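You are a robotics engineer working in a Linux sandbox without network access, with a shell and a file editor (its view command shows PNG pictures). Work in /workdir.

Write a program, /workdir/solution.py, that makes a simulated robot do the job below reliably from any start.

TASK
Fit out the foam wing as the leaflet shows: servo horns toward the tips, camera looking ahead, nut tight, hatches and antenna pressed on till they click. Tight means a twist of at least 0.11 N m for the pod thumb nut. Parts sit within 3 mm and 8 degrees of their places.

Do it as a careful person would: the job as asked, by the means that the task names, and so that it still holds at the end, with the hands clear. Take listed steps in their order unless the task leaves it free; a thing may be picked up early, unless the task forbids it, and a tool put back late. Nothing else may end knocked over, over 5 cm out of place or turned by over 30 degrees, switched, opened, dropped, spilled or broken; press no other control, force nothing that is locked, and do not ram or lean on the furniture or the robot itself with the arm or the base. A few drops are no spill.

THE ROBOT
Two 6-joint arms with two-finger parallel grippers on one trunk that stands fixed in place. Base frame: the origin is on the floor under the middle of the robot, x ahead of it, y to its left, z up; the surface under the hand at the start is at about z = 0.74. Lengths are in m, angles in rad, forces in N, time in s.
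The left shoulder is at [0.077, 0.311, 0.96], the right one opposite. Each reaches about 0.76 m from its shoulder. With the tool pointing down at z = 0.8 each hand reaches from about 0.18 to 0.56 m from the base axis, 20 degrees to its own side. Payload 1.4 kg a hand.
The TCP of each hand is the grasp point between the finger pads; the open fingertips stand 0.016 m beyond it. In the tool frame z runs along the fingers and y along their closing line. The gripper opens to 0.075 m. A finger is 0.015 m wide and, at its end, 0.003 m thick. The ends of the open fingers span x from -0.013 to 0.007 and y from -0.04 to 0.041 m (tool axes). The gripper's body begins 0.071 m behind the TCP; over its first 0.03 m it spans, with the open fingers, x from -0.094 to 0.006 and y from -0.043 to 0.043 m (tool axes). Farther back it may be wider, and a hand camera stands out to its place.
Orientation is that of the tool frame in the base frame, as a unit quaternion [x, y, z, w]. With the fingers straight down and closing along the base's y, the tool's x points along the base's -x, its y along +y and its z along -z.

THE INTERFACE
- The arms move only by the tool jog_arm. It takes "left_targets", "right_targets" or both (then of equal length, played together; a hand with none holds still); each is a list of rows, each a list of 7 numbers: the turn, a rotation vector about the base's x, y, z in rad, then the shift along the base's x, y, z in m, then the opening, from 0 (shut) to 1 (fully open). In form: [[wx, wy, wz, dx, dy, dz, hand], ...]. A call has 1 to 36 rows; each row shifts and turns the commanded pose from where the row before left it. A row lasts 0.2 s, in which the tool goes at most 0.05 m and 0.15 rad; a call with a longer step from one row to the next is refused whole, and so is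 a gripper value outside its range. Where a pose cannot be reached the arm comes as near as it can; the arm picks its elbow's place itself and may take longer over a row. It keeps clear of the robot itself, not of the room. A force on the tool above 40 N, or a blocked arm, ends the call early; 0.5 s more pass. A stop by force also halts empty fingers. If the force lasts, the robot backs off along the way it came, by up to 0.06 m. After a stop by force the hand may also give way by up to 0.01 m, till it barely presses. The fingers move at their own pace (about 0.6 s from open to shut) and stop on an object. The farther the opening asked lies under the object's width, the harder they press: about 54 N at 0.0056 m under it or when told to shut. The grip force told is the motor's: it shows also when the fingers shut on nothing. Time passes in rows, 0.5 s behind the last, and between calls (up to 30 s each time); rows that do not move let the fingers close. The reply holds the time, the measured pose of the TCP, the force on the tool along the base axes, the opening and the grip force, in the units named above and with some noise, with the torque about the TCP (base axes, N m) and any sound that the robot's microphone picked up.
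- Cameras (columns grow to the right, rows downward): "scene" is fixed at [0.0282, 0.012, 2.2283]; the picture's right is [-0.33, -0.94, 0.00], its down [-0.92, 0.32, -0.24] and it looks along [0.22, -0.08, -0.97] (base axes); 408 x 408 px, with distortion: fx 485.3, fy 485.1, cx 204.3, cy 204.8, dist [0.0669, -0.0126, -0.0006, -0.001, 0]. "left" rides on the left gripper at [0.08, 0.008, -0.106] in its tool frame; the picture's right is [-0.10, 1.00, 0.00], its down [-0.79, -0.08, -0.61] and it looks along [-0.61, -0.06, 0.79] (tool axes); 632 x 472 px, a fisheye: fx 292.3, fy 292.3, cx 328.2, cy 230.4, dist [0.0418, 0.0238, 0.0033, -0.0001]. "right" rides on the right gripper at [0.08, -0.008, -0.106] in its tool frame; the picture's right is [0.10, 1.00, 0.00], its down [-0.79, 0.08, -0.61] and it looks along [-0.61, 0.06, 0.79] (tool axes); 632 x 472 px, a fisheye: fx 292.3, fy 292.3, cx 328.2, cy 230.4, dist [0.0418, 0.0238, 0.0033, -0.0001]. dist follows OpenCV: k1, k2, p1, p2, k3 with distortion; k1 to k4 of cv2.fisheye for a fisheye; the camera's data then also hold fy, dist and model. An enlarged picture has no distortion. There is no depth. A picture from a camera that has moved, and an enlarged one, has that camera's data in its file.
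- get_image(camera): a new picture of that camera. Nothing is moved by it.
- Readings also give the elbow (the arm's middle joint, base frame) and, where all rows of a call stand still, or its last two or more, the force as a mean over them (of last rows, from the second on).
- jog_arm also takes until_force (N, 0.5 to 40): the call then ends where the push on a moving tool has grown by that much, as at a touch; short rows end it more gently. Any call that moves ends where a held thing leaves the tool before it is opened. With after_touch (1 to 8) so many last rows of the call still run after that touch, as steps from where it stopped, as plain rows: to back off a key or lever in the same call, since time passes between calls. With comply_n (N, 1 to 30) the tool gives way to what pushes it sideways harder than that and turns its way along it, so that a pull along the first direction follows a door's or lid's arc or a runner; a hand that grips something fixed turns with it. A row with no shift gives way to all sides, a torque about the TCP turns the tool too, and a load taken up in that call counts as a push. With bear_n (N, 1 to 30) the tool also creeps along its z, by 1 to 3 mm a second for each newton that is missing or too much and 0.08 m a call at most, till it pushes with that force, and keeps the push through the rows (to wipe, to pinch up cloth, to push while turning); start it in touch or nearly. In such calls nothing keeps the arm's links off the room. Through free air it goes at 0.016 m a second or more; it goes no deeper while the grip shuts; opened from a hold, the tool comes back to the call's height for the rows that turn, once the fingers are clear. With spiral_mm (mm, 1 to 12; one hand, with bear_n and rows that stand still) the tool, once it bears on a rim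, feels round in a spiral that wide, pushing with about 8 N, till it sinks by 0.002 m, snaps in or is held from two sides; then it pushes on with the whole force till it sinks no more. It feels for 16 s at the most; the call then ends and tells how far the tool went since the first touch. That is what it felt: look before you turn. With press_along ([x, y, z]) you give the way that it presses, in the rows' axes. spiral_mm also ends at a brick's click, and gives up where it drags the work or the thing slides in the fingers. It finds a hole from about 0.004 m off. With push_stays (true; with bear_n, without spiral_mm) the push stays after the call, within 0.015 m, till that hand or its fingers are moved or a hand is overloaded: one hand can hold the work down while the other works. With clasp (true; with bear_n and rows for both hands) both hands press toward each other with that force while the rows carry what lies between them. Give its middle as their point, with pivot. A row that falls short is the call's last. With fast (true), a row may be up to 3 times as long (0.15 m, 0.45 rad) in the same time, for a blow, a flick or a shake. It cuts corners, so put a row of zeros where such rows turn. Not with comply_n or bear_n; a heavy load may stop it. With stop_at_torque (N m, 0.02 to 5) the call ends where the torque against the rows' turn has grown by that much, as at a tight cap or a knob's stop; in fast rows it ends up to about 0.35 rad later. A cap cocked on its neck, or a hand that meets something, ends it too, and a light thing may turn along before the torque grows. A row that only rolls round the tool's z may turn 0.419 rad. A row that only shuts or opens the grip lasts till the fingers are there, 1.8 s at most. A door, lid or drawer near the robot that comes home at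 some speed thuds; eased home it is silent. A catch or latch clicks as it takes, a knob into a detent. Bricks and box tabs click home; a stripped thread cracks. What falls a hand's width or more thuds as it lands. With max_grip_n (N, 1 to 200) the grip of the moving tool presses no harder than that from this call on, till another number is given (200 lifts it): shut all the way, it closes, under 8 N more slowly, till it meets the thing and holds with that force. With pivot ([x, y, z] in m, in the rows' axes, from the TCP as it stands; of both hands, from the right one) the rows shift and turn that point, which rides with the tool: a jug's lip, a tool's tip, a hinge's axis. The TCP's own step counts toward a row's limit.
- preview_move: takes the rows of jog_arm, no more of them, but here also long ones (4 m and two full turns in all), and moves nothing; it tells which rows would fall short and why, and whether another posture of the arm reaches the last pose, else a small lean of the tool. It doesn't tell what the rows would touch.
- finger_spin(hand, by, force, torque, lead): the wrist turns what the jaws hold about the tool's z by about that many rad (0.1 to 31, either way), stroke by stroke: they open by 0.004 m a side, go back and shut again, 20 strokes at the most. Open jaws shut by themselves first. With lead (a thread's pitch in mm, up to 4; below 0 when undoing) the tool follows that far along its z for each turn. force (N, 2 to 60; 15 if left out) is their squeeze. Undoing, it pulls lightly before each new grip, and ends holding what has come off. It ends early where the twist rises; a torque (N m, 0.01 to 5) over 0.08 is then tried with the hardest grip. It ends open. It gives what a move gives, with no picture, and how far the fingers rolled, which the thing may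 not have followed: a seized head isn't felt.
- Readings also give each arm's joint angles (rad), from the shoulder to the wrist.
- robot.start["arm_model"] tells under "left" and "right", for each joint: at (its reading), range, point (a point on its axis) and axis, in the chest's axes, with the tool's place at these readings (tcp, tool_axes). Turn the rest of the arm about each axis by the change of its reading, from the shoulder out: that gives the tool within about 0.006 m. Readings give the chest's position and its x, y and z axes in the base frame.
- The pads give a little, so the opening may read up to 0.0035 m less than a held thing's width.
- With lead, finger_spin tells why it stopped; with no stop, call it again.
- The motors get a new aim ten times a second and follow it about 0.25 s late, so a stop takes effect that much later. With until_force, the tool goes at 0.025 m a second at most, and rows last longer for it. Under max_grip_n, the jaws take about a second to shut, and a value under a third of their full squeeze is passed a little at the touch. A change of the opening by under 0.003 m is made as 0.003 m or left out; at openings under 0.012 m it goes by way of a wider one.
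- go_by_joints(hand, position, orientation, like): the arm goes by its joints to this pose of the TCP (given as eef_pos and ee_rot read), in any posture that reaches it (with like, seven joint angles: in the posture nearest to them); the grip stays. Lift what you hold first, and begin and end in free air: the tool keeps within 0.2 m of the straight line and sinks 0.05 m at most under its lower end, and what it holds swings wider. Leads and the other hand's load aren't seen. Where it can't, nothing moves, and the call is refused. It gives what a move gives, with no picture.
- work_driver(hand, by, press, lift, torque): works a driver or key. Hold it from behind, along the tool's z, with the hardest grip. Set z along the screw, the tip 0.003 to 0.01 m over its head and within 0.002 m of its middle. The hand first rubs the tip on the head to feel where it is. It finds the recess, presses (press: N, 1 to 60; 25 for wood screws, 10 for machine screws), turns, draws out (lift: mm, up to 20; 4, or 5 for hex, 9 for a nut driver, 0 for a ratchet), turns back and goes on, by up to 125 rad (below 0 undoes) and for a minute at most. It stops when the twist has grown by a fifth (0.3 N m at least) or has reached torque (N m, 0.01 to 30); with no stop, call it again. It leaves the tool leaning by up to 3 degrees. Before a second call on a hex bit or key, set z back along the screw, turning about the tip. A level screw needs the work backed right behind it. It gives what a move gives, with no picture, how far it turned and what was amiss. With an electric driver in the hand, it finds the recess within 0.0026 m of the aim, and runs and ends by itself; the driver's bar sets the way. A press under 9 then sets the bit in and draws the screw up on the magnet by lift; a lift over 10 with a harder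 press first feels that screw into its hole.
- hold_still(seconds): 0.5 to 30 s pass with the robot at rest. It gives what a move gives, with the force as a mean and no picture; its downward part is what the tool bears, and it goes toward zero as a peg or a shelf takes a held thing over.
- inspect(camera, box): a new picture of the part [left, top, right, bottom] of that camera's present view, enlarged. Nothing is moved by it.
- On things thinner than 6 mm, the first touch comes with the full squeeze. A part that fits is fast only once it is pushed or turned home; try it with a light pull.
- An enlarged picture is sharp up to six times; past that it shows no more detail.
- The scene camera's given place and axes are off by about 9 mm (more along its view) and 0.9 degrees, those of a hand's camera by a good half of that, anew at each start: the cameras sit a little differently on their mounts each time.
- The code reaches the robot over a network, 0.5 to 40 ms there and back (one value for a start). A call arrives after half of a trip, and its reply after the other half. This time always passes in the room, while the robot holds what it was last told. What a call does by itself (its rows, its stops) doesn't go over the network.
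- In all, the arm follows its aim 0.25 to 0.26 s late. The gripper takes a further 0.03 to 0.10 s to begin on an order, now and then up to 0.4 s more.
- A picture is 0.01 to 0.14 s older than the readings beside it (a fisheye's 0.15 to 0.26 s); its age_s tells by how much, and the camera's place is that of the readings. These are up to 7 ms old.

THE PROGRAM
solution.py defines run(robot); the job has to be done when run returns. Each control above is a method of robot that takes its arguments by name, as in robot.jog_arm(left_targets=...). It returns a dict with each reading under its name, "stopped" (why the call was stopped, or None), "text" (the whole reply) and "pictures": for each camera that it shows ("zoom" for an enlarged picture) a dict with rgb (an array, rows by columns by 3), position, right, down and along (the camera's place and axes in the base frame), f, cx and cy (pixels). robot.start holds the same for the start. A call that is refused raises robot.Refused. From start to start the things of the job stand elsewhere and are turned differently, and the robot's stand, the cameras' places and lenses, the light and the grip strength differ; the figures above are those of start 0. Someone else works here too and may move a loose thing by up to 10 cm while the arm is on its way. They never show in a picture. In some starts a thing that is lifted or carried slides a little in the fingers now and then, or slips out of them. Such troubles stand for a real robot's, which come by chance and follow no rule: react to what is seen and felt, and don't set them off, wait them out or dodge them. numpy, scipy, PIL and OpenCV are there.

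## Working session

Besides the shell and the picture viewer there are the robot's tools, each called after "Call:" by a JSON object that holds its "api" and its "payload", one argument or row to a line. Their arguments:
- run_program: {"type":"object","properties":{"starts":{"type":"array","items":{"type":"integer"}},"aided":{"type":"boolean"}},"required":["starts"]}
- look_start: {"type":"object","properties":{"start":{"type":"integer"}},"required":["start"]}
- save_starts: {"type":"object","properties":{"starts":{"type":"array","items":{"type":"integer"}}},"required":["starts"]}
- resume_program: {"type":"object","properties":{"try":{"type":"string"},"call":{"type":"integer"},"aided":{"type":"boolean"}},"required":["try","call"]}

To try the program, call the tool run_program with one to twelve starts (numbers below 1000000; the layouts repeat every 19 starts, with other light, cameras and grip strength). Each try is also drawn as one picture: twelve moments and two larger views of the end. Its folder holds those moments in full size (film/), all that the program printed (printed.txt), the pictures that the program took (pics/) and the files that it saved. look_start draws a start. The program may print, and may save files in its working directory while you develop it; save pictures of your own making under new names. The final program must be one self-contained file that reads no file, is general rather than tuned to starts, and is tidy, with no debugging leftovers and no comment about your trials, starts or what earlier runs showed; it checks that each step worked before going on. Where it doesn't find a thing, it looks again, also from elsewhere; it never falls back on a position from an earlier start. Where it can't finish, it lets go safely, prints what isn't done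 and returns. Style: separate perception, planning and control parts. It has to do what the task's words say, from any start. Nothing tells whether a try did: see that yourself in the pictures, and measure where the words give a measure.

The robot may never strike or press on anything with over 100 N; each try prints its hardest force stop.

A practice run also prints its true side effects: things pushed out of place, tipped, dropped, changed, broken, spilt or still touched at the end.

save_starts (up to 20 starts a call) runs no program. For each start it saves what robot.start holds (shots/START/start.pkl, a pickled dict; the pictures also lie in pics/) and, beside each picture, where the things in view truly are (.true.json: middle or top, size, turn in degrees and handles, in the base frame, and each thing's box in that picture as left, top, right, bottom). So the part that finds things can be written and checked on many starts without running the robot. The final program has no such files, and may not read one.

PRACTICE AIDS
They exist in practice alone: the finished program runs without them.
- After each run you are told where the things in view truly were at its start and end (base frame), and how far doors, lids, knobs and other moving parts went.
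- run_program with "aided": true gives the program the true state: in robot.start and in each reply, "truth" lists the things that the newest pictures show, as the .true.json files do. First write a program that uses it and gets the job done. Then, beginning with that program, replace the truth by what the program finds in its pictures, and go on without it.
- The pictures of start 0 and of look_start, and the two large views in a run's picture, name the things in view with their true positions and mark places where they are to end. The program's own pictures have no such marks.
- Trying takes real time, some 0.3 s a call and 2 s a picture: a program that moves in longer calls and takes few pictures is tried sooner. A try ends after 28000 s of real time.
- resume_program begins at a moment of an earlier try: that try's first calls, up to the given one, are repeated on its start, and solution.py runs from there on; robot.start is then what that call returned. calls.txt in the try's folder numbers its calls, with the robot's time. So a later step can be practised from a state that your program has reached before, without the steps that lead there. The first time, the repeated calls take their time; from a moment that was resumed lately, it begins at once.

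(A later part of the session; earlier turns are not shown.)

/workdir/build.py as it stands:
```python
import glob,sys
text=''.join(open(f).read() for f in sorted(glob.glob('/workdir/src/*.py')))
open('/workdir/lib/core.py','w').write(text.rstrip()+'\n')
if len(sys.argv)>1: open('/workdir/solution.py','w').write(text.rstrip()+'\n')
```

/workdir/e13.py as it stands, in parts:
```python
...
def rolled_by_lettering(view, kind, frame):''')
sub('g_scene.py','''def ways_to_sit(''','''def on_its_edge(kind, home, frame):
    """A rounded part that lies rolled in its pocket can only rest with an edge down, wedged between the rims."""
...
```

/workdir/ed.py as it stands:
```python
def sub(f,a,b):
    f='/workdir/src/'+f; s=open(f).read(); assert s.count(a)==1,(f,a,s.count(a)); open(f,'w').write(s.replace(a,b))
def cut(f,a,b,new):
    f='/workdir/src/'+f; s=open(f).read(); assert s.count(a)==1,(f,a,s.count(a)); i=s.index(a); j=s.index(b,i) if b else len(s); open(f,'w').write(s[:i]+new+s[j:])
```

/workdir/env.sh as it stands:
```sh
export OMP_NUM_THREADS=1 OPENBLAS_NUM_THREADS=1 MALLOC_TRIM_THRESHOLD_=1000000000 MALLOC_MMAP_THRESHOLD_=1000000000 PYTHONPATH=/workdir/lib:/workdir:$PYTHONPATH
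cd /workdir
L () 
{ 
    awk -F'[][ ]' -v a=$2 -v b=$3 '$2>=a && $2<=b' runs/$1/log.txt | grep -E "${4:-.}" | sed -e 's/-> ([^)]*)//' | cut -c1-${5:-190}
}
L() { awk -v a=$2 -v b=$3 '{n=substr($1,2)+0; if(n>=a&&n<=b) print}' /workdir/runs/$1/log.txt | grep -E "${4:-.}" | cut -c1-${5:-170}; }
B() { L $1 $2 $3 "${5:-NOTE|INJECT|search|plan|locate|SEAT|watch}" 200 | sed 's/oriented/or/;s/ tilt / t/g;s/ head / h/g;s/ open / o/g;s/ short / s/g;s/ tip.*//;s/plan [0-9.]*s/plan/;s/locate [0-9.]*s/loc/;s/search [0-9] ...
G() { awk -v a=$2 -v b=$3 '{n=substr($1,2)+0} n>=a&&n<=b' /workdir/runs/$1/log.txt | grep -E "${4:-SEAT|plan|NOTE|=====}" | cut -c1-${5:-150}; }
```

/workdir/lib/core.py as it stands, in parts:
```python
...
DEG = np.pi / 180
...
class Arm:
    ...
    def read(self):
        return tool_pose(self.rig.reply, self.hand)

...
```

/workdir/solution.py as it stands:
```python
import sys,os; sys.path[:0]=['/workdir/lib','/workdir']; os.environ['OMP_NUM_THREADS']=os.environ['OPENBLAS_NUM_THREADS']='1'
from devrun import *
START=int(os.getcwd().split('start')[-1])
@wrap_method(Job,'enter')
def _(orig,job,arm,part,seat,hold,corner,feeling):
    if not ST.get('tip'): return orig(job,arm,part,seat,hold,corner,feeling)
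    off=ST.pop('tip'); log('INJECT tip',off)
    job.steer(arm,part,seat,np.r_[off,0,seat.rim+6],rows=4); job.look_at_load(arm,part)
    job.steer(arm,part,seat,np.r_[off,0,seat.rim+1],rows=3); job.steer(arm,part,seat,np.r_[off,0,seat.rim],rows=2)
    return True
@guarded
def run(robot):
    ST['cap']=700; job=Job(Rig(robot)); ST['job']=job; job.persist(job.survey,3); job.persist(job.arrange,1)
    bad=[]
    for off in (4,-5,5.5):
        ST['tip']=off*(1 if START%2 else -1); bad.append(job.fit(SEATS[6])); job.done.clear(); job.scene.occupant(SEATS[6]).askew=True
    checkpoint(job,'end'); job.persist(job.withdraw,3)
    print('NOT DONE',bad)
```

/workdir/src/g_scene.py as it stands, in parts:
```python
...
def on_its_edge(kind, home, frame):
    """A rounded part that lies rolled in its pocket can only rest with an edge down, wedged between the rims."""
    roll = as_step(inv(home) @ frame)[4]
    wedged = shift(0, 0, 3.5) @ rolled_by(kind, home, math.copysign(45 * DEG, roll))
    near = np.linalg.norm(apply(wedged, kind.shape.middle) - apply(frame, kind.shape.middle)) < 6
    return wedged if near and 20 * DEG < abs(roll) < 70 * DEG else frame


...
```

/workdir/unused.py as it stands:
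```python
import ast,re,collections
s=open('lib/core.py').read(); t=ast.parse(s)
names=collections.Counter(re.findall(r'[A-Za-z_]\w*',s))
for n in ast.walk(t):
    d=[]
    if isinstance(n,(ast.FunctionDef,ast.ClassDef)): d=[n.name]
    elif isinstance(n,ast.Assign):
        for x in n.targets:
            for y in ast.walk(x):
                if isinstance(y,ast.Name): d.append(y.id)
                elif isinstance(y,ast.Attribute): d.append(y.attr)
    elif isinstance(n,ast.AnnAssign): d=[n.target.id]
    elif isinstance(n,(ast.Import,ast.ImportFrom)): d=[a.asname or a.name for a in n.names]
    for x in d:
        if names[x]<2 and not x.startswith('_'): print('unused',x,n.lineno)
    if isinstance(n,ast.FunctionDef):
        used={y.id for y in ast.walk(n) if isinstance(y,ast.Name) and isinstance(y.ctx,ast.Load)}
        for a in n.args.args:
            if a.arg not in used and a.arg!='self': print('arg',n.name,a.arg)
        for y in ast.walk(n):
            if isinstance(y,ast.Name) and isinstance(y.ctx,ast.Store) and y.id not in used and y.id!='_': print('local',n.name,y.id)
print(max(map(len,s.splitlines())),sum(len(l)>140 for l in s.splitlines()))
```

```bash
cd /workdir; source env.sh; for k in 228 229 234; do echo == $k; G 042_start$k 0 400 'INJECT|SEAT|seat|rouble' 150 | head -24; done
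```

```text
== 228
[30 52s] INJECT tip -4
[39 60s] SEAT motor driver True out 10.1 0.69 (-5.3 0.0 5.7 | -0.0 45.0 0.0) TRUE (75.0 0.7 30.0) yaw 0 tilt 47 z [19, 40]
[42 66s] SEAT motor driver False out 10.1 0.69 (-5.3 0.0 5.7 | -0.0 45.0 0.0) TRUE (75.0 0.7 30.0) yaw 0 tilt 47 z [19, 40]
[45 71s] SEAT motor driver True out 10.1 0.66 (-5.3 -0.0 5.7 | -0.0 45.0 -0.0) TRUE (75.0 0.7 30.0) yaw 0 tilt 47 z [19, 40]
[48 77s] SEAT motor driver False out 10.1 0.66 (-5.3 -0.0 5.7 | -0.0 45.0 -0.0) TRUE (75.0 0.7 30.0) yaw 0 tilt 47 z [19, 40]
[51 82s] SEAT motor driver True out 10.1 0.78 (-5.3 0.0 5.7 | -0.0 45.0 0.0) TRUE (75.0 0.7 30.0) yaw 0 tilt 47 z [19, 40]
[83 114s] SEAT motor driver True out 0.0 0.85 (0.1 0.4 -0.0 | 0.1 -0.3 -0.0) TRUE (75.0 0.7 26.0) yaw 0 tilt 0 z [19, 34]
[86 120s] SEAT motor driver True out -0.3 0.90 (0.3 0.2 -0.4 | 0.1 0.2 -0.2) TRUE (75.0 0.7 26.0) yaw 0 tilt 0 z [19, 34]
[97 129s] INJECT tip 5
[106 137s] SEAT motor driver True out 14.5 0.79 (8.8 -0.3 8.0 | -5.5 -71.0 3.5) TRUE (75.0 0.7 30.0) yaw 0 tilt 49 z [19, 40]
[109 142s] SEAT motor driver True out 10.1 0.85 (5.3 0.0 5.7 | -0.0 -45.0 -0.0) TRUE (75.0 0.7 30.0) yaw 0 tilt 49 z [19, 40]
[112 153s] SEAT motor driver True out 10.1 0.85 (5.3 -0.0 5.7 | -0.0 -45.0 0.0) TRUE (75.0 0.7 30.0) yaw 0 tilt 49 z [19, 40]
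[156 200s] SEAT motor driver True out 0.5 0.89 (-0.2 0.1 0.4 | 0.3 -0.1 0.2) TRUE (75.0 0.0 26.0) yaw 0 tilt 0 z [19, 34]
[159 203s] SEAT motor driver True out 0.5 0.87 (-0.2 0.1 0.5 | 0.0 -0.1 0.1) TRUE (75.0 0.0 26.0) yaw 0 tilt 0 z [19, 34]
[170 212s] INJECT tip -5.5
[179 220s] SEAT motor driver True out 13.0 0.69 (-9.0 0.1 7.9 | 0.5 70.8 -0.0) TRUE (75.0 -1.0 30.0) yaw 0 tilt 49 z [19, 40]
[182 225s] SEAT motor driver False out 13.0 0.69 (-9.0 0.1 7.9 | 0.5 70.8 -0.0) TRUE (75.0 -1.0 30.0) yaw 0 tilt 49 z [19, 40]
[185 230s] SEAT motor driver True out 10.1 0.66 (-5.3 0.0 5.7 | -0.0 45.0 0.0) TRUE (75.0 -1.0 30.0) yaw 0 tilt 49 z [19, 40]
[188 235s] SEAT motor driver False out 10.1 0.66 (-5.3 0.0 5.7 | -0.0 45.0 0.0) TRUE (75.0 -1.0 30.0) yaw 0 tilt 49 z [19, 40]
[191 240s] SEAT motor driver True out 10.1 0.82 (-5.3 0.0 5.7 | 0.0 45.0 0.0) TRUE (75.0 -1.0 30.0) yaw 0 tilt 49 z [19, 40]
[220 271s] SEAT motor driver True out 1.1 0.86 (-1.0 0.5 0.1 | 0.0 7.8 -0.0) TRUE (75.0 1.0 26.0) yaw 0 tilt 0 z [19, 34]
== 229
[70 150s] INJECT tip 4
[79 158s] SEAT motor driver True out 10.1 0.68 (5.3 0.0 5.7 | -0.0 -45.0 0.0) TRUE (76.0 -1.3 30.0) yaw 0 tilt 50 z [19, 40]
[82 163s] SEAT motor driver True out 10.1 0.86 (5.3 0.0 5.7 | -0.0 -45.0 -0.0) TRUE (76.0 -1.3 30.0) yaw 0 tilt 50 z [19, 40]
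[85 176s] SEAT motor driver True out 10.1 0.85 (5.3 0.0 5.7 | -0.0 -45.0 -0.0) TRUE (76.0 -1.3 30.0) yaw 0 tilt 50 z [19, 40]
[130 227s] SEAT motor driver True out -0.2 0.87 (0.0 -0.1 -0.2 | -0.0 -0.1 -0.2) TRUE (75.0 -1.0 26.0) yaw 0 tilt 0 z [19, 34]
[133 239s] SEAT motor driver True out 0.6 0.88 (0.3 -0.2 0.6 | 0.1 0.3 0.1) TRUE (75.0 -1.0 26.0) yaw 0 tilt 0 z [19, 34]
[145 249s] INJECT tip -5
[154 256s] SEAT motor driver True out 7.9 0.88 (-4.9 2.7 7.7 | 0.5 -0.2 0.2) TRUE (70.0 3.0 35.0) yaw 0 tilt 0 z [27, 42]
[157 261s] SEAT motor driver True out 8.2 0.86 (-4.8 2.8 8.0 | -0.5 -0.4 -0.4) TRUE (70.0 3.0 35.0) yaw 0 tilt 0 z [27, 42]
[160 267s] SEAT motor driver True out 7.6 0.86 (-5.0 3.3 7.5 | 0.4 -0.0 0.3) TRUE (70.0 3.0 35.0) yaw 0 tilt 0 z [27, 42]
[185 290s] SEAT motor driver True out 0.6 0.86 (-0.0 -0.0 0.5 | 0.3 -0.1 -0.3) TRUE (76.0 0.3 26.0) yaw 0 tilt 0 z [19, 34]
[188 294s] SEAT motor driver True out 0.8 0.86 (-0.2 -0.0 0.7 | 0.2 -0.1 -0.5) TRUE (76.0 0.3 26.0) yaw 0 tilt 0 z [19, 34]
[199 303s] INJECT tip 5.5
[208 310s] SEAT motor driver True out 8.8 0.82 (6.1 -1.0 7.8 | -1.0 -5.9 0.5) TRUE (80.0 -1.6 34.0) yaw 0 tilt 7 z [26, 43]
[211 315s] SEAT motor driver True out 7.5 0.88 (6.4 -0.9 7.2 | -0.1 -1.9 0.1) TRUE (80.0 -1.6 34.0) yaw 0 tilt 7 z [26, 43]
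[214 320s] SEAT motor driver True out 7.8 0.83 (5.4 -0.8 7.5 | -0.1 -2.0 0.8) TRUE (80.0 -1.6 34.0) yaw 0 tilt 7 z [26, 43]
[239 343s] SEAT motor driver True out -0.1 0.86 (0.0 -0.1 -0.1 | 0.1 -0.0 -0.4) TRUE (76.1 -0.4 26.0) yaw 0 tilt 0 z [19, 34]
== 234
[42 72s] INJECT tip -4
[51 80s] SEAT motor driver True out 10.1 0.67 (-5.3 0.0 5.7 | 0.0 45.0 -0.0) TRUE (75.0 -0.5 30.0) yaw 0 tilt 51 z [19, 40]
[55 90s] SEAT motor driver False out 10.1 0.67 (-5.3 0.0 5.7 | 0.0 45.0 -0.0) TRUE (75.0 -0.5 30.0) yaw 0 tilt 51 z [19, 40]
[58 95s] SEAT motor driver True out 10.1 0.66 (-5.3 0.0 5.7 | 0.0 45.0 -0.0) TRUE (75.0 -0.5 30.0) yaw 0 tilt 51 z [19, 40]
[61 100s] SEAT motor driver False out 10.1 0.66 (-5.3 0.0 5.7 | 0.0 45.0 -0.0) TRUE (75.0 -0.5 30.0) yaw 0 tilt 51 z [19, 40]
[64 106s] SEAT motor driver True out 10.1 0.82 (-5.3 0.0 5.7 | 0.0 45.0 0.0) TRUE (75.0 -0.5 30.0) yaw 0 tilt 51 z [19, 40]
[92 137s] SEAT motor driver True out -0.2 0.81 (0.0 -0.4 -0.2 | 0.2 -0.2 0.1) TRUE (75.0 -0.5 26.0) yaw 0 tilt 0 z [19, 34]
[95 161s] SEAT motor driver True out -0.5 0.84 (-0.5 -0.2 -0.6 | -0.0 -0.3 -0.0) TRUE (75.0 -0.5 26.0) yaw 0 tilt 0 z [19, 34]
[125 194s] INJECT tip 5
[134 202s] SEAT motor driver True out 10.1 0.77 (5.3 0.0 5.7 | -0.0 -45.0 0.0) TRUE (76.1 0.4 30.0) yaw 0 tilt 51 z [19, 40]
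[137 206s] SEAT motor driver True out 10.1 0.80 (5.3 0.0 5.7 | -0.0 -45.0 -0.0) TRUE (76.1 0.4 30.0) yaw 0 tilt 51 z [19, 40]
[140 213s] SEAT motor driver True out 10.1 0.84 (5.3 0.0 5.7 | -0.0 -45.0 -0.0) TRUE (76.1 0.4 30.0) yaw 0 tilt 51 z [19, 40]
[182 258s] SEAT motor driver True out 0.6 0.88 (-0.2 0.1 0.5 | 0.3 -0.1 0.6) TRUE (75.0 0.7 26.0) yaw 1 tilt 0 z [19, 34]
[185 261s] SEAT motor driver True out 0.5 0.86 (-0.2 0.1 0.5 | 0.2 -0.1 0.5) TRUE (75.0 0.7 26.0) yaw 1 tilt 0 z [19, 34]
[197 273s] SEAT motor driver True out 8.4 0.82 (-3.6 -2.3 8.1 | -0.7 0.7 -0.1) TRUE (75.0 0.7 26.0) yaw 0 tilt 0 z [19, 34]
[199 273s] SEAT motor driver True out 0.1 0.81 (-0.3 0.5 0.0 | -0.1 -0.1 0.0) TRUE (75.0 0.7 26.0) yaw 0 tilt 0 z [19, 34]
```

```bash
cd /workdir; source env.sh; python3 build.py x; python3 unused.py; awk 'length>140' solution.py | wc -l; wc solution.py; python3 -c "import ast;ast.parse(open('solution.py').read())"; grep -n "open(\|pickle\|truth" solution.py | head
```

```text
140 0
0
  3519  23097 190739 solution.py
```

```bash
cd /workdir; source env.sh; python3 - <<'E'
from ed import *
sub('g_scene.py','20 * DEG < abs(roll) < 70 * DEG','20 * DEG < abs(roll) < 78 * DEG')
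E
python3 build.py x; cp solution.py solution_043.py; rm -rf src_043; cp -r src src_043; df -h . | tail -1
```

```text
/dev/vda        252G   13G   69G  16% /
```

Call:
{"api": "run_program", "payload": {
  "starts": [1012,1013,1014,1015,1016,1017,1018,1019,1020,1021,1022,1023]
}}

```text
start 1012: the program ran to its end; ended at 1005 s after 714 calls; force stops 0; side effects: none; picture: runs/043_start1012/film.png
truly, at the start (base frame, m): foam wing middle [0.418, -0.12, 0.758], turned -92.0 degrees; carbon spar middle [0.411, -0.392, 0.75], turned 0.0 degrees; wing battery middle [0.321, 0.281, 0.756], turned 79.0 degrees; radio receiver middle [0.291, 0.188, 0.751], turned 20.0 degrees; autopilot module middle [0.386, 0.27, 0.752], turned -90.0 degrees; motor driver middle [0.33, 0.21, 0.751], turned -90.0 degrees; wing camera middle [0.444, 0.208, 0.757], turned -90.0 degrees; satellite receiver middle [0.386, 0.208, 0.752], turned -90.0 degrees; video transmitter middle [0.347, 0.147, 0.755], turned -89.0 degrees; servo middle [0.279, 0.15, 0.756], turned -1.0 degrees; servo middle [0.236, 0.323, 0.752], turned -125.0 degrees; wing fin middle [0.421, 0.158, 0.783], turned -90.0 degrees; wing fin middle [0.503, 0.158, 0.783], turned -90.0 degrees; motor pod middle [0.498, 0.24, 0.759], turned -90.0 degrees; nose hatch middle [0.34, -0.452, 0.753], turned -90.0 degrees; tail hatch middle [0.468, -0.452, 0.752], turned -90.0 degrees
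truly, at the end (base frame, m): foam wing middle [0.374, -0.109, 0.758], turned -90.0 degrees; carbon spar middle [0.392, -0.109, 0.756], turned 90.0 degrees; wing camera middle [0.244, -0.109, 0.772], turned -90.0 degrees; satellite receiver middle [0.361, -0.037, 0.762], turned 90.0 degrees; video transmitter middle [0.361, -0.181, 0.764], turned -90.0 degrees; servo middle [0.435, 0.013, 0.758], turned 90.0 degrees; servo middle [0.435, -0.231, 0.758], turned -90.0 degrees; wing fin middle [0.459, -0.312, 0.782], turned -90.0 degrees; wing fin middle [0.459, 0.091, 0.782], turned -90.0 degrees; motor pod middle [0.502, -0.109, 0.782], turned -91.0 degrees; nose hatch middle [0.325, -0.109, 0.777], turned -90.0 degrees; tail hatch middle [0.431, -0.109, 0.775], turned -90.0 degrees; pod thumb nut middle [0.48, -0.109, 0.777], turned -87.0 degrees; stubby antenna middle [0.361, -0.181, 0.79], turned 119.0 degrees; hatch tray middle [0.402, -0.46, 0.746], turned -90.0 degrees; wing gear tray middle [0.394, 0.22, 0.749], turned -90.0 degrees
A step went wrong: the fingers did not get around the transmitter
The wing is fitted out.

start 1013: the program ran to its end; ended at 2881 s after 1599 calls; force stops 0; side effects: none; picture: runs/043_start1013/film.png
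truly, at the start (base frame, m): foam wing middle [0.459, -0.018, 0.758], turned -88.0 degrees; carbon spar middle [0.46, -0.304, 0.75], turned -3.0 degrees; wing battery middle [0.356, 0.37, 0.756], turned -90.0 degrees; radio receiver middle [0.336, 0.31, 0.751], turned -90.0 degrees; autopilot module middle [0.425, 0.382, 0.752], turned -81.0 degrees; motor driver middle [0.39, 0.312, 0.751], turned 96.0 degrees; wing camera middle [0.482, 0.324, 0.757], turned -96.0 degrees; satellite receiver middle [0.436, 0.308, 0.752], turned -90.0 degrees; video transmitter middle [0.494, 0.37, 0.755], turned -90.0 degrees; servo middle [0.34, 0.256, 0.756], turned -90.0 degrees; servo middle [0.396, 0.256, 0.756], turned -90.0 degrees; wing fin middle [0.471, 0.258, 0.783], turned -90.0 degrees; wing fin middle [0.553, 0.258, 0.783], turned -90.0 degrees; motor pod middle [0.548, 0.34, 0.759], turned -90.0 degrees; nose hatch middle [0.387, -0.36, 0.753], turned -93.0 degrees; tail hatch middle [0.515, -0.367, 0.752], turned -93.0 degrees
truly, at the end (base frame, m): foam wing middle [0.326, -0.011, 0.758], turned -81.0 degrees; carbon spar middle [0.344, -0.008, 0.756], turned 99.0 degrees; wing camera middle [0.204, -0.021, 0.78], turned -80.0 degrees; satellite receiver middle [0.302, 0.058, 0.762], turned -171.0 degrees; video transmitter middle [0.325, -0.084, 0.764], turned 99.0 degrees; servo middle [0.368, 0.119, 0.758], turned 99.0 degrees; servo middle [0.404, -0.122, 0.758], turned -82.0 degrees; wing fin middle [0.471, 0.258, 0.783], turned -90.0 degrees; wing fin middle [0.553, 0.258, 0.783], turned -90.0 degrees; motor pod middle [0.453, 0.008, 0.782], turned -82.0 degrees; nose hatch middle [0.278, -0.018, 0.777], turned -82.0 degrees; tail hatch middle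 [0.383, -0.003, 0.775], turned -81.0 degrees; pod thumb nut middle [0.431, 0.005, 0.777], turned 122.0 degrees; stubby antenna middle [0.325, -0.084, 0.79], turned 128.0 degrees; hatch tray middle [0.448, -0.372, 0.746], turned -93.0 degrees; wing gear tray middle [0.444, 0.32, 0.749], turned -90.0 degrees
A step went wrong: the battery slipped out of the fingers
A step went wrong: the camera is not in its place
A step went wrong: the camera is not in its place
A step went wrong: the camera is not in its place
A step went wrong: the camera is not in its place
A step went wrong: the camera is not in its place
A step went wrong: the camera is not in its place
A step went wrong: the camera is not in its place
A step went wrong: the camera is not in its place
A step went wrong: the camera is not in its place
A step went wrong: the camera is not in its place
A step went wrong: the camera is not in its place
A step went wrong: the camera is not in its place
A step went wrong: the camera is not in its place
A step went wrong: the camera is not in its place
A step went wrong: the camera is not in its place
A step went wrong: the camera is not in its place
A step went wrong: the camera is not in its place
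A step went wrong: the camera is not in its place
A step went wrong: the camera is not in its place
A step went wrong: the camera is not in its place
A step went wrong: the camera is not in its place
A step went wrong: the camera is not in its place
A step went wrong: the camera is not in its place
A step went wrong: the camera is not in its place
Not done, or not sure: camera, right fin, left fin

start 1014: the program ran to its end; ended at 1009 s after 730 calls; force stops 0; side effects: none; picture: runs/043_start1014/film.png
truly, at the start (base frame, m): foam wing middle [0.344, -0.067, 0.758], turned -89.0 degrees; carbon spar middle [0.379, -0.374, 0.75], turned 8.0 degrees; wing battery middle [0.256, 0.32, 0.756], turned -90.0 degrees; radio receiver middle [0.236, 0.243, 0.751], turned -150.0 degrees; autopilot module middle [0.346, 0.32, 0.752], turned -21.0 degrees; motor driver middle [0.274, 0.372, 0.747], turned -174.0 degrees; wing camera middle [0.189, 0.265, 0.753], turned 94.0 degrees; satellite receiver middle [0.336, 0.258, 0.752], turned -90.0 degrees; video transmitter middle [0.394, 0.32, 0.755], turned -90.0 degrees; servo middle [0.24, 0.206, 0.756], turned -90.0 degrees; servo middle [0.296, 0.206, 0.756], turned -90.0 degrees; wing fin middle [0.371, 0.208, 0.783], turned -90.0 degrees; wing fin middle [0.453, 0.208, 0.783], turned -90.0 degrees; motor pod middle [0.448, 0.29, 0.759], turned -90.0 degrees; nose hatch middle [0.318, -0.443, 0.753], turned -82.0 degrees; tail hatch middle [0.486, -0.414, 0.752], turned 81.0 degrees
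truly, at the end (base frame, m): foam wing middle [0.344, -0.057, 0.758], turned -90.0 degrees; carbon spar middle [0.362, -0.057, 0.756], turned 90.0 degrees; wing camera middle [0.215, -0.055, 0.772], turned -90.0 degrees; satellite receiver middle [0.331, 0.015, 0.762], turned 179.0 degrees; video transmitter middle [0.331, -0.129, 0.764], turned 90.0 degrees; servo middle [0.404, -0.179, 0.758], turned -90.0 degrees; servo middle [0.406, 0.065, 0.758], turned 89.0 degrees; wing fin middle [0.427, -0.26, 0.782], turned -91.0 degrees; wing fin middle [0.43, 0.145, 0.782], turned -90.0 degrees; motor pod middle [0.472, -0.058, 0.782], turned -92.0 degrees; nose hatch middle [0.295, -0.057, 0.777], turned -90.0 degrees; tail hatch middle [0.401, -0.057, 0.775], turned 90.0 degrees; pod thumb nut middle [0.45, -0.058, 0.777], turned 96.0 degrees; stubby antenna middle [0.331, -0.129, 0.79], turned 98.0 degrees; hatch tray middle [0.381, -0.442, 0.746], turned -82.0 degrees; wing gear tray middle [0.344, 0.269, 0.749], turned -90.0 degrees
A step went wrong: the fingers did not close on the nut
The wing is fitted out.

start 1015: the program ran to its end; ended at 960 s after 727 calls; force stops 0; side effects: none; picture: runs/043_start1015/film.png
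truly, at the start (base frame, m): foam wing middle [0.471, -0.03, 0.758], turned -90.0 degrees; carbon spar middle [0.462, -0.336, 0.75], turned 0.0 degrees; wing battery middle [0.386, 0.406, 0.756], turned -102.0 degrees; radio receiver middle [0.354, 0.351, 0.751], turned -102.0 degrees; autopilot module middle [0.469, 0.374, 0.752], turned -52.0 degrees; motor driver middle [0.396, 0.342, 0.751], turned -102.0 degrees; wing camera middle [0.507, 0.316, 0.757], turned -102.0 degrees; satellite receiver middle [0.451, 0.328, 0.752], turned -102.0 degrees; video transmitter middle [0.521, 0.376, 0.755], turned -102.0 degrees; servo middle [0.346, 0.298, 0.756], turned -102.0 degrees; servo middle [0.385, 0.287, 0.756], turned 40.0 degrees; wing fin middle [0.474, 0.272, 0.783], turned -102.0 degrees; wing fin middle [0.554, 0.254, 0.783], turned -102.0 degrees; motor pod middle [0.567, 0.335, 0.759], turned -102.0 degrees; nose hatch middle [0.391, -0.396, 0.753], turned -90.0 degrees; tail hatch middle [0.551, -0.456, 0.752], turned -71.0 degrees
truly, at the end (base frame, m): foam wing middle [0.331, -0.014, 0.758], turned -93.0 degrees; carbon spar middle [0.348, -0.015, 0.756], turned 87.0 degrees; wing camera middle [0.202, -0.007, 0.772], turned -93.0 degrees; satellite receiver middle [0.321, 0.058, 0.762], turned 177.0 degrees; video transmitter middle [0.314, -0.086, 0.764], turned 87.0 degrees; servo middle [0.385, -0.139, 0.758], turned -93.0 degrees; servo middle [0.397, 0.104, 0.758], turned 87.0 degrees; wing fin middle [0.426, 0.183, 0.782], turned -92.0 degrees; wing fin middle [0.405, -0.22, 0.782], turned -92.0 degrees; motor pod middle [0.458, -0.021, 0.782], turned -94.0 degrees; nose hatch middle [0.282, -0.012, 0.777], turned -93.0 degrees;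 tail hatch middle [0.388, -0.017, 0.775], turned -93.0 degrees; pod thumb nut middle [0.437, -0.02, 0.777], turned -164.0 degrees; stubby antenna middle [0.314, -0.086, 0.79], turned 104.0 degrees; hatch tray middle [0.453, -0.405, 0.746], turned -90.0 degrees; wing gear tray middle [0.461, 0.337, 0.749], turned -103.0 degrees
The wing is fitted out.

start 1016: the program ran to its end; ended at 978 s after 725 calls; force stops 0; side effects: none; picture: runs/043_start1016/film.png
truly, at the start (base frame, m): foam wing middle [0.404, -0.122, 0.758], turned -89.0 degrees; carbon spar middle [0.383, -0.405, 0.75], turned 8.0 degrees; wing battery middle [0.306, 0.277, 0.756], turned -91.0 degrees; radio receiver middle [0.285, 0.217, 0.751], turned -91.0 degrees; autopilot module middle [0.386, 0.275, 0.752], turned -91.0 degrees; motor driver middle [0.329, 0.216, 0.751], turned -91.0 degrees; wing camera middle [0.442, 0.211, 0.757], turned -91.0 degrees; satellite receiver middle [0.385, 0.213, 0.752], turned -91.0 degrees; video transmitter middle [0.444, 0.273, 0.755], turned -91.0 degrees; servo middle [0.287, 0.163, 0.756], turned -91.0 degrees; servo middle [0.343, 0.162, 0.756], turned -91.0 degrees; wing fin middle [0.418, 0.162, 0.783], turned -91.0 degrees; wing fin middle [0.5, 0.16, 0.783], turned -91.0 degrees; motor pod middle [0.497, 0.242, 0.759], turned -91.0 degrees; nose hatch middle [0.322, -0.474, 0.753], turned -82.0 degrees; tail hatch middle [0.5, -0.48, 0.752], turned 175.0 degrees
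truly, at the end (base frame, m): foam wing middle [0.396, -0.111, 0.758], turned -90.0 degrees; carbon spar middle [0.413, -0.111, 0.756], turned 90.0 degrees; wing camera middle [0.267, -0.11, 0.772], turned -90.0 degrees; satellite receiver middle [0.383, -0.039, 0.762], turned 180.0 degrees; video transmitter middle [0.383, -0.183, 0.764], turned -90.0 degrees; servo middle [0.457, 0.011, 0.758], turned 90.0 degrees; servo middle [0.457, -0.233, 0.758], turned -90.0 degrees; wing fin middle [0.48, -0.312, 0.782], turned -90.0 degrees; wing fin middle [0.481, 0.091, 0.782], turned -90.0 degrees; motor pod middle [0.524, -0.111, 0.782], turned -91.0 degrees; nose hatch middle [0.347, -0.111, 0.777], turned -90.0 degrees; tail hatch middle [0.453, -0.111, 0.775], turned 90.0 degrees; pod thumb nut middle [0.502, -0.111, 0.777], turned -105.0 degrees; stubby antenna middle [0.383, -0.183, 0.79], turned -124.0 degrees; hatch tray middle [0.385, -0.473, 0.746], turned -82.0 degrees; wing gear tray middle [0.393, 0.224, 0.749], turned -91.0 degrees
A step went wrong: the receiver cannot be put in as it is held
The wing is fitted out.

start 1017: the program ran to its end; ended at 982 s after 715 calls; force stops 0; side effects: none; picture: runs/043_start1017/film.png
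truly, at the start (base frame, m): foam wing middle [0.323, -0.132, 0.758], turned -90.0 degrees; carbon spar middle [0.376, -0.42, 0.75], turned -3.0 degrees; wing battery middle [0.264, 0.266, 0.756], turned -93.0 degrees; radio receiver middle [0.241, 0.207, 0.751], turned -93.0 degrees; autopilot module middle [0.344, 0.262, 0.752], turned -93.0 degrees; motor driver middle [0.501, 0.306, 0.749], turned 156.0 degrees; wing camera middle [0.398, 0.197, 0.757], turned -93.0 degrees; satellite receiver middle [0.341, 0.2, 0.752], turned -93.0 degrees; video transmitter middle [0.402, 0.259, 0.755], turned -93.0 degrees; servo middle [0.219, 0.152, 0.756], turned 29.0 degrees; servo middle [0.298, 0.15, 0.756], turned -93.0 degrees; wing fin middle [0.373, 0.148, 0.783], turned -93.0 degrees; wing fin middle [0.455, 0.144, 0.783], turned -93.0 degrees; motor pod middle [0.454, 0.226, 0.759], turned -93.0 degrees; nose hatch middle [0.302, -0.476, 0.753], turned -93.0 degrees; tail hatch middle [0.43, -0.483, 0.752], turned -93.0 degrees
truly, at the end (base frame, m): foam wing middle [0.331, -0.124, 0.758], turned -88.0 degrees; carbon spar middle [0.349, -0.123, 0.756], turned 92.0 degrees; wing camera middle [0.202, -0.129, 0.772], turned -88.0 degrees; satellite receiver middle [0.315, -0.052, 0.762], turned 92.0 degrees; video transmitter middle [0.321, -0.196, 0.764], turned -87.0 degrees; servo middle [0.387, 0.001, 0.758], turned 92.0 degrees; servo middle [0.397, -0.243, 0.758], turned -88.0 degrees; wing fin middle [0.424, -0.322, 0.782], turned -88.0 degrees; wing fin middle [0.406, 0.081, 0.782], turned -88.0 degrees; motor pod middle [0.459, -0.119, 0.782], turned -89.0 degrees; nose hatch middle [0.282, -0.126, 0.777], turned -88.0 degrees; tail hatch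 middle [0.388, -0.121, 0.775], turned -87.0 degrees; pod thumb nut middle [0.437, -0.119, 0.777], turned -85.0 degrees; stubby antenna middle [0.321, -0.196, 0.79], turned 104.0 degrees; hatch tray middle [0.364, -0.487, 0.746], turned -93.0 degrees; wing gear tray middle [0.377, 0.21, 0.749], turned -93.0 degrees
The wing is fitted out.

start 1018: the program ran to its end; ended at 1039 s after 772 calls; force stops 0; side effects: none; picture: runs/043_start1018/film.png
truly, at the start (base frame, m): foam wing middle [0.269, 0.037, 0.758], turned -89.0 degrees; carbon spar middle [0.292, -0.255, 0.75], turned 3.0 degrees; wing battery middle [0.206, 0.422, 0.756], turned -90.0 degrees; radio receiver middle [0.187, 0.362, 0.751], turned -90.0 degrees; autopilot module middle [0.286, 0.422, 0.752], turned -90.0 degrees; motor driver middle [0.223, 0.372, 0.751], turned -56.0 degrees; wing camera middle [0.344, 0.361, 0.757], turned -90.0 degrees; satellite receiver middle [0.287, 0.36, 0.752], turned -90.0 degrees; video transmitter middle [0.344, 0.423, 0.755], turned -90.0 degrees; servo middle [0.191, 0.308, 0.756], turned -90.0 degrees; servo middle [0.233, 0.308, 0.756], turned 33.0 degrees; wing fin middle [0.322, 0.311, 0.783], turned -90.0 degrees; wing fin middle [0.404, 0.311, 0.783], turned -90.0 degrees; motor pod middle [0.399, 0.393, 0.759], turned -90.0 degrees; nose hatch middle [0.224, -0.318, 0.753], turned -87.0 degrees; tail hatch middle [0.352, -0.312, 0.752], turned -87.0 degrees
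truly, at the end (base frame, m): foam wing middle [0.326, 0.044, 0.758], turned -90.0 degrees; carbon spar middle [0.344, 0.044, 0.756], turned 90.0 degrees; wing camera middle [0.197, 0.045, 0.772], turned -90.0 degrees; satellite receiver middle [0.313, 0.116, 0.762], turned 180.0 degrees; video transmitter middle [0.313, -0.027, 0.764], turned 90.0 degrees; servo middle [0.387, -0.078, 0.758], turned -90.0 degrees; servo middle [0.387, 0.166, 0.758], turned 90.0 degrees; wing fin middle [0.411, 0.247, 0.782], turned -90.0 degrees; wing fin middle [0.411, -0.156, 0.782], turned -90.0 degrees; motor pod middle [0.454, 0.044, 0.782], turned -89.0 degrees; nose hatch middle [0.277, 0.044, 0.777], turned -90.0 degrees; tail hatch middle [0.383, 0.044, 0.775], turned -90.0 degrees; pod thumb nut middle [0.432, 0.044, 0.777], turned 131.0 degrees; stubby antenna middle [0.313, -0.027, 0.79], turned -4.0 degrees; wing gear tray middle [0.32, 0.371, 0.749], turned -90.0 degrees; hatch tray middle [0.287, -0.323, 0.746], turned -87.0 degrees
A step went wrong: the fingers did not close on the transmitter
The wing is fitted out.

start 1019: the program ran to its end; ended at 971 s after 697 calls; force stops 0; side effects: none; picture: runs/043_start1019/film.png
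truly, at the start (base frame, m): foam wing middle [0.43, -0.071, 0.758], turned -92.0 degrees; carbon spar middle [0.44, -0.351, 0.75], turned 2.0 degrees; wing battery middle [0.356, 0.32, 0.756], turned -90.0 degrees; radio receiver middle [0.312, 0.262, 0.751], turned 82.0 degrees; autopilot module middle [0.436, 0.32, 0.752], turned -90.0 degrees; motor driver middle [0.38, 0.26, 0.751], turned -90.0 degrees; wing camera middle [0.482, 0.274, 0.757], turned 175.0 degrees; satellite receiver middle [0.436, 0.258, 0.752], turned -90.0 degrees; video transmitter middle [0.494, 0.32, 0.755], turned -90.0 degrees; servo middle [0.34, 0.206, 0.756], turned -90.0 degrees; servo middle [0.396, 0.206, 0.756], turned -90.0 degrees; wing fin middle [0.471, 0.208, 0.783], turned -90.0 degrees; wing fin middle [0.553, 0.208, 0.783], turned -90.0 degrees; motor pod middle [0.548, 0.29, 0.759], turned -90.0 degrees; nose hatch middle [0.372, -0.414, 0.753], turned -88.0 degrees; tail hatch middle [0.485, -0.424, 0.752], turned -74.0 degrees
truly, at the end (base frame, m): foam wing middle [0.363, -0.063, 0.758], turned -89.0 degrees; carbon spar middle [0.381, -0.063, 0.756], turned 91.0 degrees; wing camera middle [0.234, -0.066, 0.772], turned -89.0 degrees; satellite receiver middle [0.348, 0.008, 0.762], turned -179.0 degrees; video transmitter middle [0.351, -0.136, 0.764], turned -89.0 degrees; servo middle [0.427, -0.184, 0.758], turned -88.0 degrees; servo middle [0.421, 0.06, 0.758], turned 91.0 degrees; wing fin middle [0.452, -0.262, 0.782], turned -89.0 degrees; wing fin middle [0.442, 0.14, 0.782], turned -89.0 degrees; motor pod middle [0.491, -0.06, 0.782], turned -90.0 degrees; nose hatch middle [0.314, -0.065, 0.777], turned -89.0 degrees; tail hatch middle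 [0.42, -0.062, 0.775], turned -88.0 degrees; pod thumb nut middle [0.469, -0.061, 0.777], turned -173.0 degrees; stubby antenna middle [0.351, -0.136, 0.79], turned 116.0 degrees; hatch tray middle [0.435, -0.42, 0.746], turned -88.0 degrees; wing gear tray middle [0.444, 0.27, 0.749], turned -90.0 degrees
The wing is fitted out.

start 1020: the program ran to its end; ended at 930 s after 686 calls; force stops 0; side effects: none; picture: runs/043_start1020/film.png
truly, at the start (base frame, m): foam wing middle [0.342, -0.071, 0.758], turned -92.0 degrees; carbon spar middle [0.37, -0.376, 0.75], turned -10.0 degrees; wing battery middle [0.259, 0.317, 0.756], turned -91.0 degrees; radio receiver middle [0.239, 0.257, 0.751], turned -91.0 degrees; autopilot module middle [0.339, 0.316, 0.752], turned -91.0 degrees; motor driver middle [0.283, 0.256, 0.751], turned -91.0 degrees; wing camera middle [0.396, 0.253, 0.757], turned -91.0 degrees; satellite receiver middle [0.339, 0.254, 0.752], turned -91.0 degrees; video transmitter middle [0.397, 0.315, 0.755], turned -91.0 degrees; servo middle [0.242, 0.203, 0.756], turned -91.0 degrees; servo middle [0.296, 0.192, 0.756], turned 67.0 degrees; wing fin middle [0.373, 0.203, 0.783], turned -91.0 degrees; wing fin middle [0.455, 0.202, 0.783], turned -91.0 degrees; motor pod middle [0.451, 0.284, 0.759], turned -91.0 degrees; nose hatch middle [0.29, -0.423, 0.753], turned -100.0 degrees; tail hatch middle [0.416, -0.446, 0.752], turned -100.0 degrees
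truly, at the end (base frame, m): foam wing middle [0.346, -0.067, 0.758], turned -94.0 degrees; carbon spar middle [0.364, -0.068, 0.756], turned 86.0 degrees; wing camera middle [0.217, -0.057, 0.772], turned -94.0 degrees; satellite receiver middle [0.338, 0.006, 0.762], turned 86.0 degrees; video transmitter middle [0.327, -0.138, 0.764], turned -94.0 degrees; servo middle [0.398, -0.193, 0.758], turned -94.0 degrees; servo middle [0.416, 0.05, 0.758], turned 86.0 degrees; wing fin middle [0.414, -0.275, 0.782], turned -95.0 degrees; wing fin middle [0.446, 0.128, 0.782], turned -94.0 degrees; motor pod middle [0.474, -0.076, 0.782], turned -95.0 degrees; nose hatch middle [0.297, -0.063, 0.777], turned -95.0 degrees; tail hatch middle [0.403, -0.071, 0.775], turned -95.0 degrees; pod thumb nut middle [0.452, -0.075, 0.777], turned 165.0 degrees; stubby antenna middle [0.327, -0.138, 0.79], turned 93.0 degrees; hatch tray middle [0.35, -0.441, 0.746], turned -100.0 degrees; wing gear tray middle [0.347, 0.265, 0.749], turned -91.0 degrees
The wing is fitted out.

start 1021: the program ran to its end; ended at 1041 s after 755 calls; force stops 0; side effects: none; picture: runs/043_start1021/film.png
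truly, at the start (base frame, m): foam wing middle [0.294, -0.125, 0.758], turned -90.0 degrees; carbon spar middle [0.306, -0.405, 0.75], turned -2.0 degrees; wing battery middle [0.206, 0.27, 0.756], turned -90.0 degrees; radio receiver middle [0.186, 0.21, 0.751], turned -90.0 degrees; autopilot module middle [0.294, 0.282, 0.752], turned -59.0 degrees; motor driver middle [0.23, 0.21, 0.751], turned -90.0 degrees; wing camera middle [0.344, 0.208, 0.757], turned -90.0 degrees; satellite receiver middle [0.286, 0.208, 0.752], turned -90.0 degrees; video transmitter middle [0.344, 0.27, 0.755], turned -90.0 degrees; servo middle [0.206, 0.153, 0.756], turned 113.0 degrees; servo middle [0.246, 0.156, 0.756], turned -90.0 degrees; wing fin middle [0.321, 0.158, 0.783], turned -90.0 degrees; wing fin middle [0.403, 0.158, 0.783], turned -90.0 degrees; motor pod middle [0.398, 0.24, 0.759], turned -90.0 degrees; nose hatch middle [0.234, -0.462, 0.753], turned -92.0 degrees; tail hatch middle [0.362, -0.467, 0.752], turned -92.0 degrees
truly, at the end (base frame, m): foam wing middle [0.345, -0.115, 0.758], turned -93.0 degrees; carbon spar middle [0.363, -0.116, 0.756], turned 87.0 degrees; wing camera middle [0.215, -0.109, 0.772], turned -93.0 degrees; satellite receiver middle [0.336, -0.043, 0.762], turned 87.0 degrees; video transmitter middle [0.328, -0.187, 0.764], turned -93.0 degrees; servo middle [0.412, 0.004, 0.758], turned 87.0 degrees; servo middle [0.4, -0.24, 0.758], turned -93.0 degrees; wing fin middle [0.418, -0.322, 0.782], turned -93.0 degrees; wing fin middle [0.44, 0.08, 0.782], turned -93.0 degrees; motor pod middle [0.473, -0.122, 0.782], turned -94.0 degrees; nose hatch middle [0.296, -0.113, 0.777], turned -93.0 degrees; tail hatch middle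 [0.402, -0.119, 0.775], turned -93.0 degrees; pod thumb nut middle [0.451, -0.121, 0.777], turned -21.0 degrees; stubby antenna middle [0.328, -0.187, 0.79], turned 99.0 degrees; hatch tray middle [0.296, -0.472, 0.746], turned -92.0 degrees; wing gear tray middle [0.325, 0.222, 0.749], turned -91.0 degrees
The wing is fitted out.

start 1022: the program ran to its end; ended at 955 s after 696 calls; force stops 0; side effects: none; picture: runs/043_start1022/film.png
truly, at the start (base frame, m): foam wing middle [0.447, 0.011, 0.758], turned -90.0 degrees; carbon spar middle [0.452, -0.252, 0.75], turned 0.0 degrees; wing battery middle [0.35, 0.411, 0.756], turned -78.0 degrees; radio receiver middle [0.343, 0.348, 0.751], turned -78.0 degrees; autopilot module middle [0.429, 0.427, 0.752], turned -78.0 degrees; motor driver middle [0.512, 0.277, 0.747], turned 175.0 degrees; wing camera middle [0.498, 0.379, 0.757], turned -78.0 degrees; satellite receiver middle [0.442, 0.367, 0.752], turned -78.0 degrees; video transmitter middle [0.485, 0.44, 0.755], turned -78.0 degrees; servo middle [0.358, 0.296, 0.756], turned -78.0 degrees; servo middle [0.413, 0.308, 0.756], turned -78.0 degrees; wing fin middle [0.486, 0.325, 0.783], turned -78.0 degrees; wing fin middle [0.566, 0.342, 0.783], turned -78.0 degrees; motor pod middle [0.544, 0.421, 0.759], turned -78.0 degrees; nose hatch middle [0.382, -0.312, 0.753], turned -90.0 degrees; tail hatch middle [0.512, -0.352, 0.752], turned 127.0 degrees
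truly, at the end (base frame, m): foam wing middle [0.348, 0.028, 0.758], turned -90.0 degrees; carbon spar middle [0.366, 0.028, 0.756], turned 90.0 degrees; wing camera middle [0.219, 0.028, 0.772], turned -90.0 degrees; satellite receiver middle [0.335, 0.1, 0.762], turned 90.0 degrees; video transmitter middle [0.336, -0.044, 0.764], turned -90.0 degrees; servo middle [0.41, -0.094, 0.758], turned -90.0 degrees; servo middle [0.409, 0.151, 0.758], turned 90.0 degrees; wing fin middle [0.433, 0.231, 0.782], turned -90.0 degrees; wing fin middle [0.433, -0.175, 0.782], turned -90.0 degrees; motor pod middle [0.476, 0.028, 0.782], turned -91.0 degrees; nose hatch middle [0.299, 0.028, 0.777], turned -90.0 degrees; tail hatch middle [0.405, 0.028, 0.775], turned 90.0 degrees; pod thumb nut middle [0.454, 0.028, 0.777], turned -27.0 degrees; stubby antenna middle [0.336, -0.044, 0.79], turned -11.0 degrees; wing gear tray middle [0.446, 0.381, 0.749], turned -78.0 degrees; hatch tray middle [0.444, -0.321, 0.746], turned -90.0 degrees
The wing is fitted out.

start 1023: the program ran to its end; ended at 871 s after 630 calls; force stops 0; side effects: none; picture: runs/043_start1023/film.png
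truly, at the start (base frame, m): foam wing middle [0.348, -0.11, 0.758], turned -89.0 degrees; carbon spar middle [0.384, -0.403, 0.75], turned -6.0 degrees; wing battery middle [0.26, 0.29, 0.756], turned -92.0 degrees; radio receiver middle [0.237, 0.231, 0.751], turned -92.0 degrees; autopilot module middle [0.326, 0.285, 0.752], turned 91.0 degrees; motor driver middle [0.281, 0.229, 0.751], turned -92.0 degrees; wing camera middle [0.395, 0.222, 0.757], turned -92.0 degrees; satellite receiver middle [0.337, 0.225, 0.752], turned -92.0 degrees; video transmitter middle [0.372, 0.275, 0.755], turned 147.0 degrees; servo middle [0.239, 0.177, 0.756], turned -92.0 degrees; servo middle [0.295, 0.175, 0.756], turned -92.0 degrees; wing fin middle [0.37, 0.173, 0.783], turned -92.0 degrees; wing fin middle [0.452, 0.17, 0.783], turned -92.0 degrees; motor pod middle [0.451, 0.252, 0.759], turned -92.0 degrees; nose hatch middle [0.308, -0.455, 0.753], turned -96.0 degrees; tail hatch middle [0.471, -0.47, 0.752], turned -173.0 degrees
truly, at the end (base frame, m): foam wing middle [0.36, -0.091, 0.758], turned -90.0 degrees; carbon spar middle [0.378, -0.091, 0.756], turned 90.0 degrees; wing camera middle [0.231, -0.091, 0.772], turned -90.0 degrees; satellite receiver middle [0.347, -0.019, 0.762], turned -180.0 degrees; video transmitter middle [0.347, -0.163, 0.764], turned 91.0 degrees; servo middle [0.421, -0.213, 0.758], turned -89.0 degrees; servo middle [0.42, 0.031, 0.758], turned 90.0 degrees; wing fin middle [0.445, -0.293, 0.782], turned -91.0 degrees; wing fin middle [0.444, 0.109, 0.782], turned -90.0 degrees; motor pod middle [0.488, -0.091, 0.782], turned -91.0 degrees; nose hatch middle [0.311, -0.091, 0.777], turned -90.0 degrees; tail hatch middle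 [0.417, -0.091, 0.775], turned -90.0 degrees; pod thumb nut middle [0.466, -0.091, 0.777], turned 4.0 degrees; stubby antenna middle [0.347, -0.163, 0.79], turned 99.0 degrees; hatch tray middle [0.369, -0.47, 0.746], turned -96.0 degrees; wing gear tray middle [0.346, 0.236, 0.749], turned -93.0 degrees
The wing is fitted out.
```

```bash
cd /workdir; source env.sh; cat t40.py; python3 t40.py 043; ls runs/043_start1013 runs/043_start1013/film | head -40
```

```text
import re,glob,sys
for f in sorted(glob.glob(f'runs/{sys.argv[1]}_start*/log.txt')):
    L=open(f).read().split('\n'); seat=''; last={}; heard={}; tq=[]; nut=None
    for l in L:
        if '=====' in l and 'over' not in l and 'nut 'not in l.replace('thumb nut ',''): seat=l.split('=====')[1].split(' real')[0].strip()
        m=re.search(r'SEAT (.*) (True|False) out (\S+) .*?(TRUE \((\S+) (\S+) (\S+)\) yaw (\S+) tilt (\S+)|$)',l)
        if m and m[4]: last[m[1]]=m
        if m and 'nut' in m[1]: nut=m[3]
        if 'heard' in l: heard.setdefault(seat,[]).append(re.search(r'heard:? (\w+)',l)[1])
        if 'stop_at_torque' in l and 'torque' in l.split('}')[-1]: tq.append(re.search(r'Tz (\S+)',l)[1])
    print(f[5:17],' '.join(f"{k[:4]}({last[k][5]},{last[k][6]},{last[k][7]},{last[k][8]},{last[k][9]})".replace('.0,',',') for k in ('battery','autopilot','radio receiver','motor driver') if k in last),'|',{k[:6]:''.join(x[0] for x in v) for k,v in heard.items()},nut,tq)
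runs/043_start1013:
calls.txt
film
film.png
pics
printed.txt
solution.py

runs/043_start1013/film:
00_0s.png
01_80s.png
02_138s.png
03_282s.png
04_432s.png
05_752s.png
06_936s.png
07_1300s.png
08_1606s.png
09_2198s.png
10_2570s.png
11_2881s.png
```

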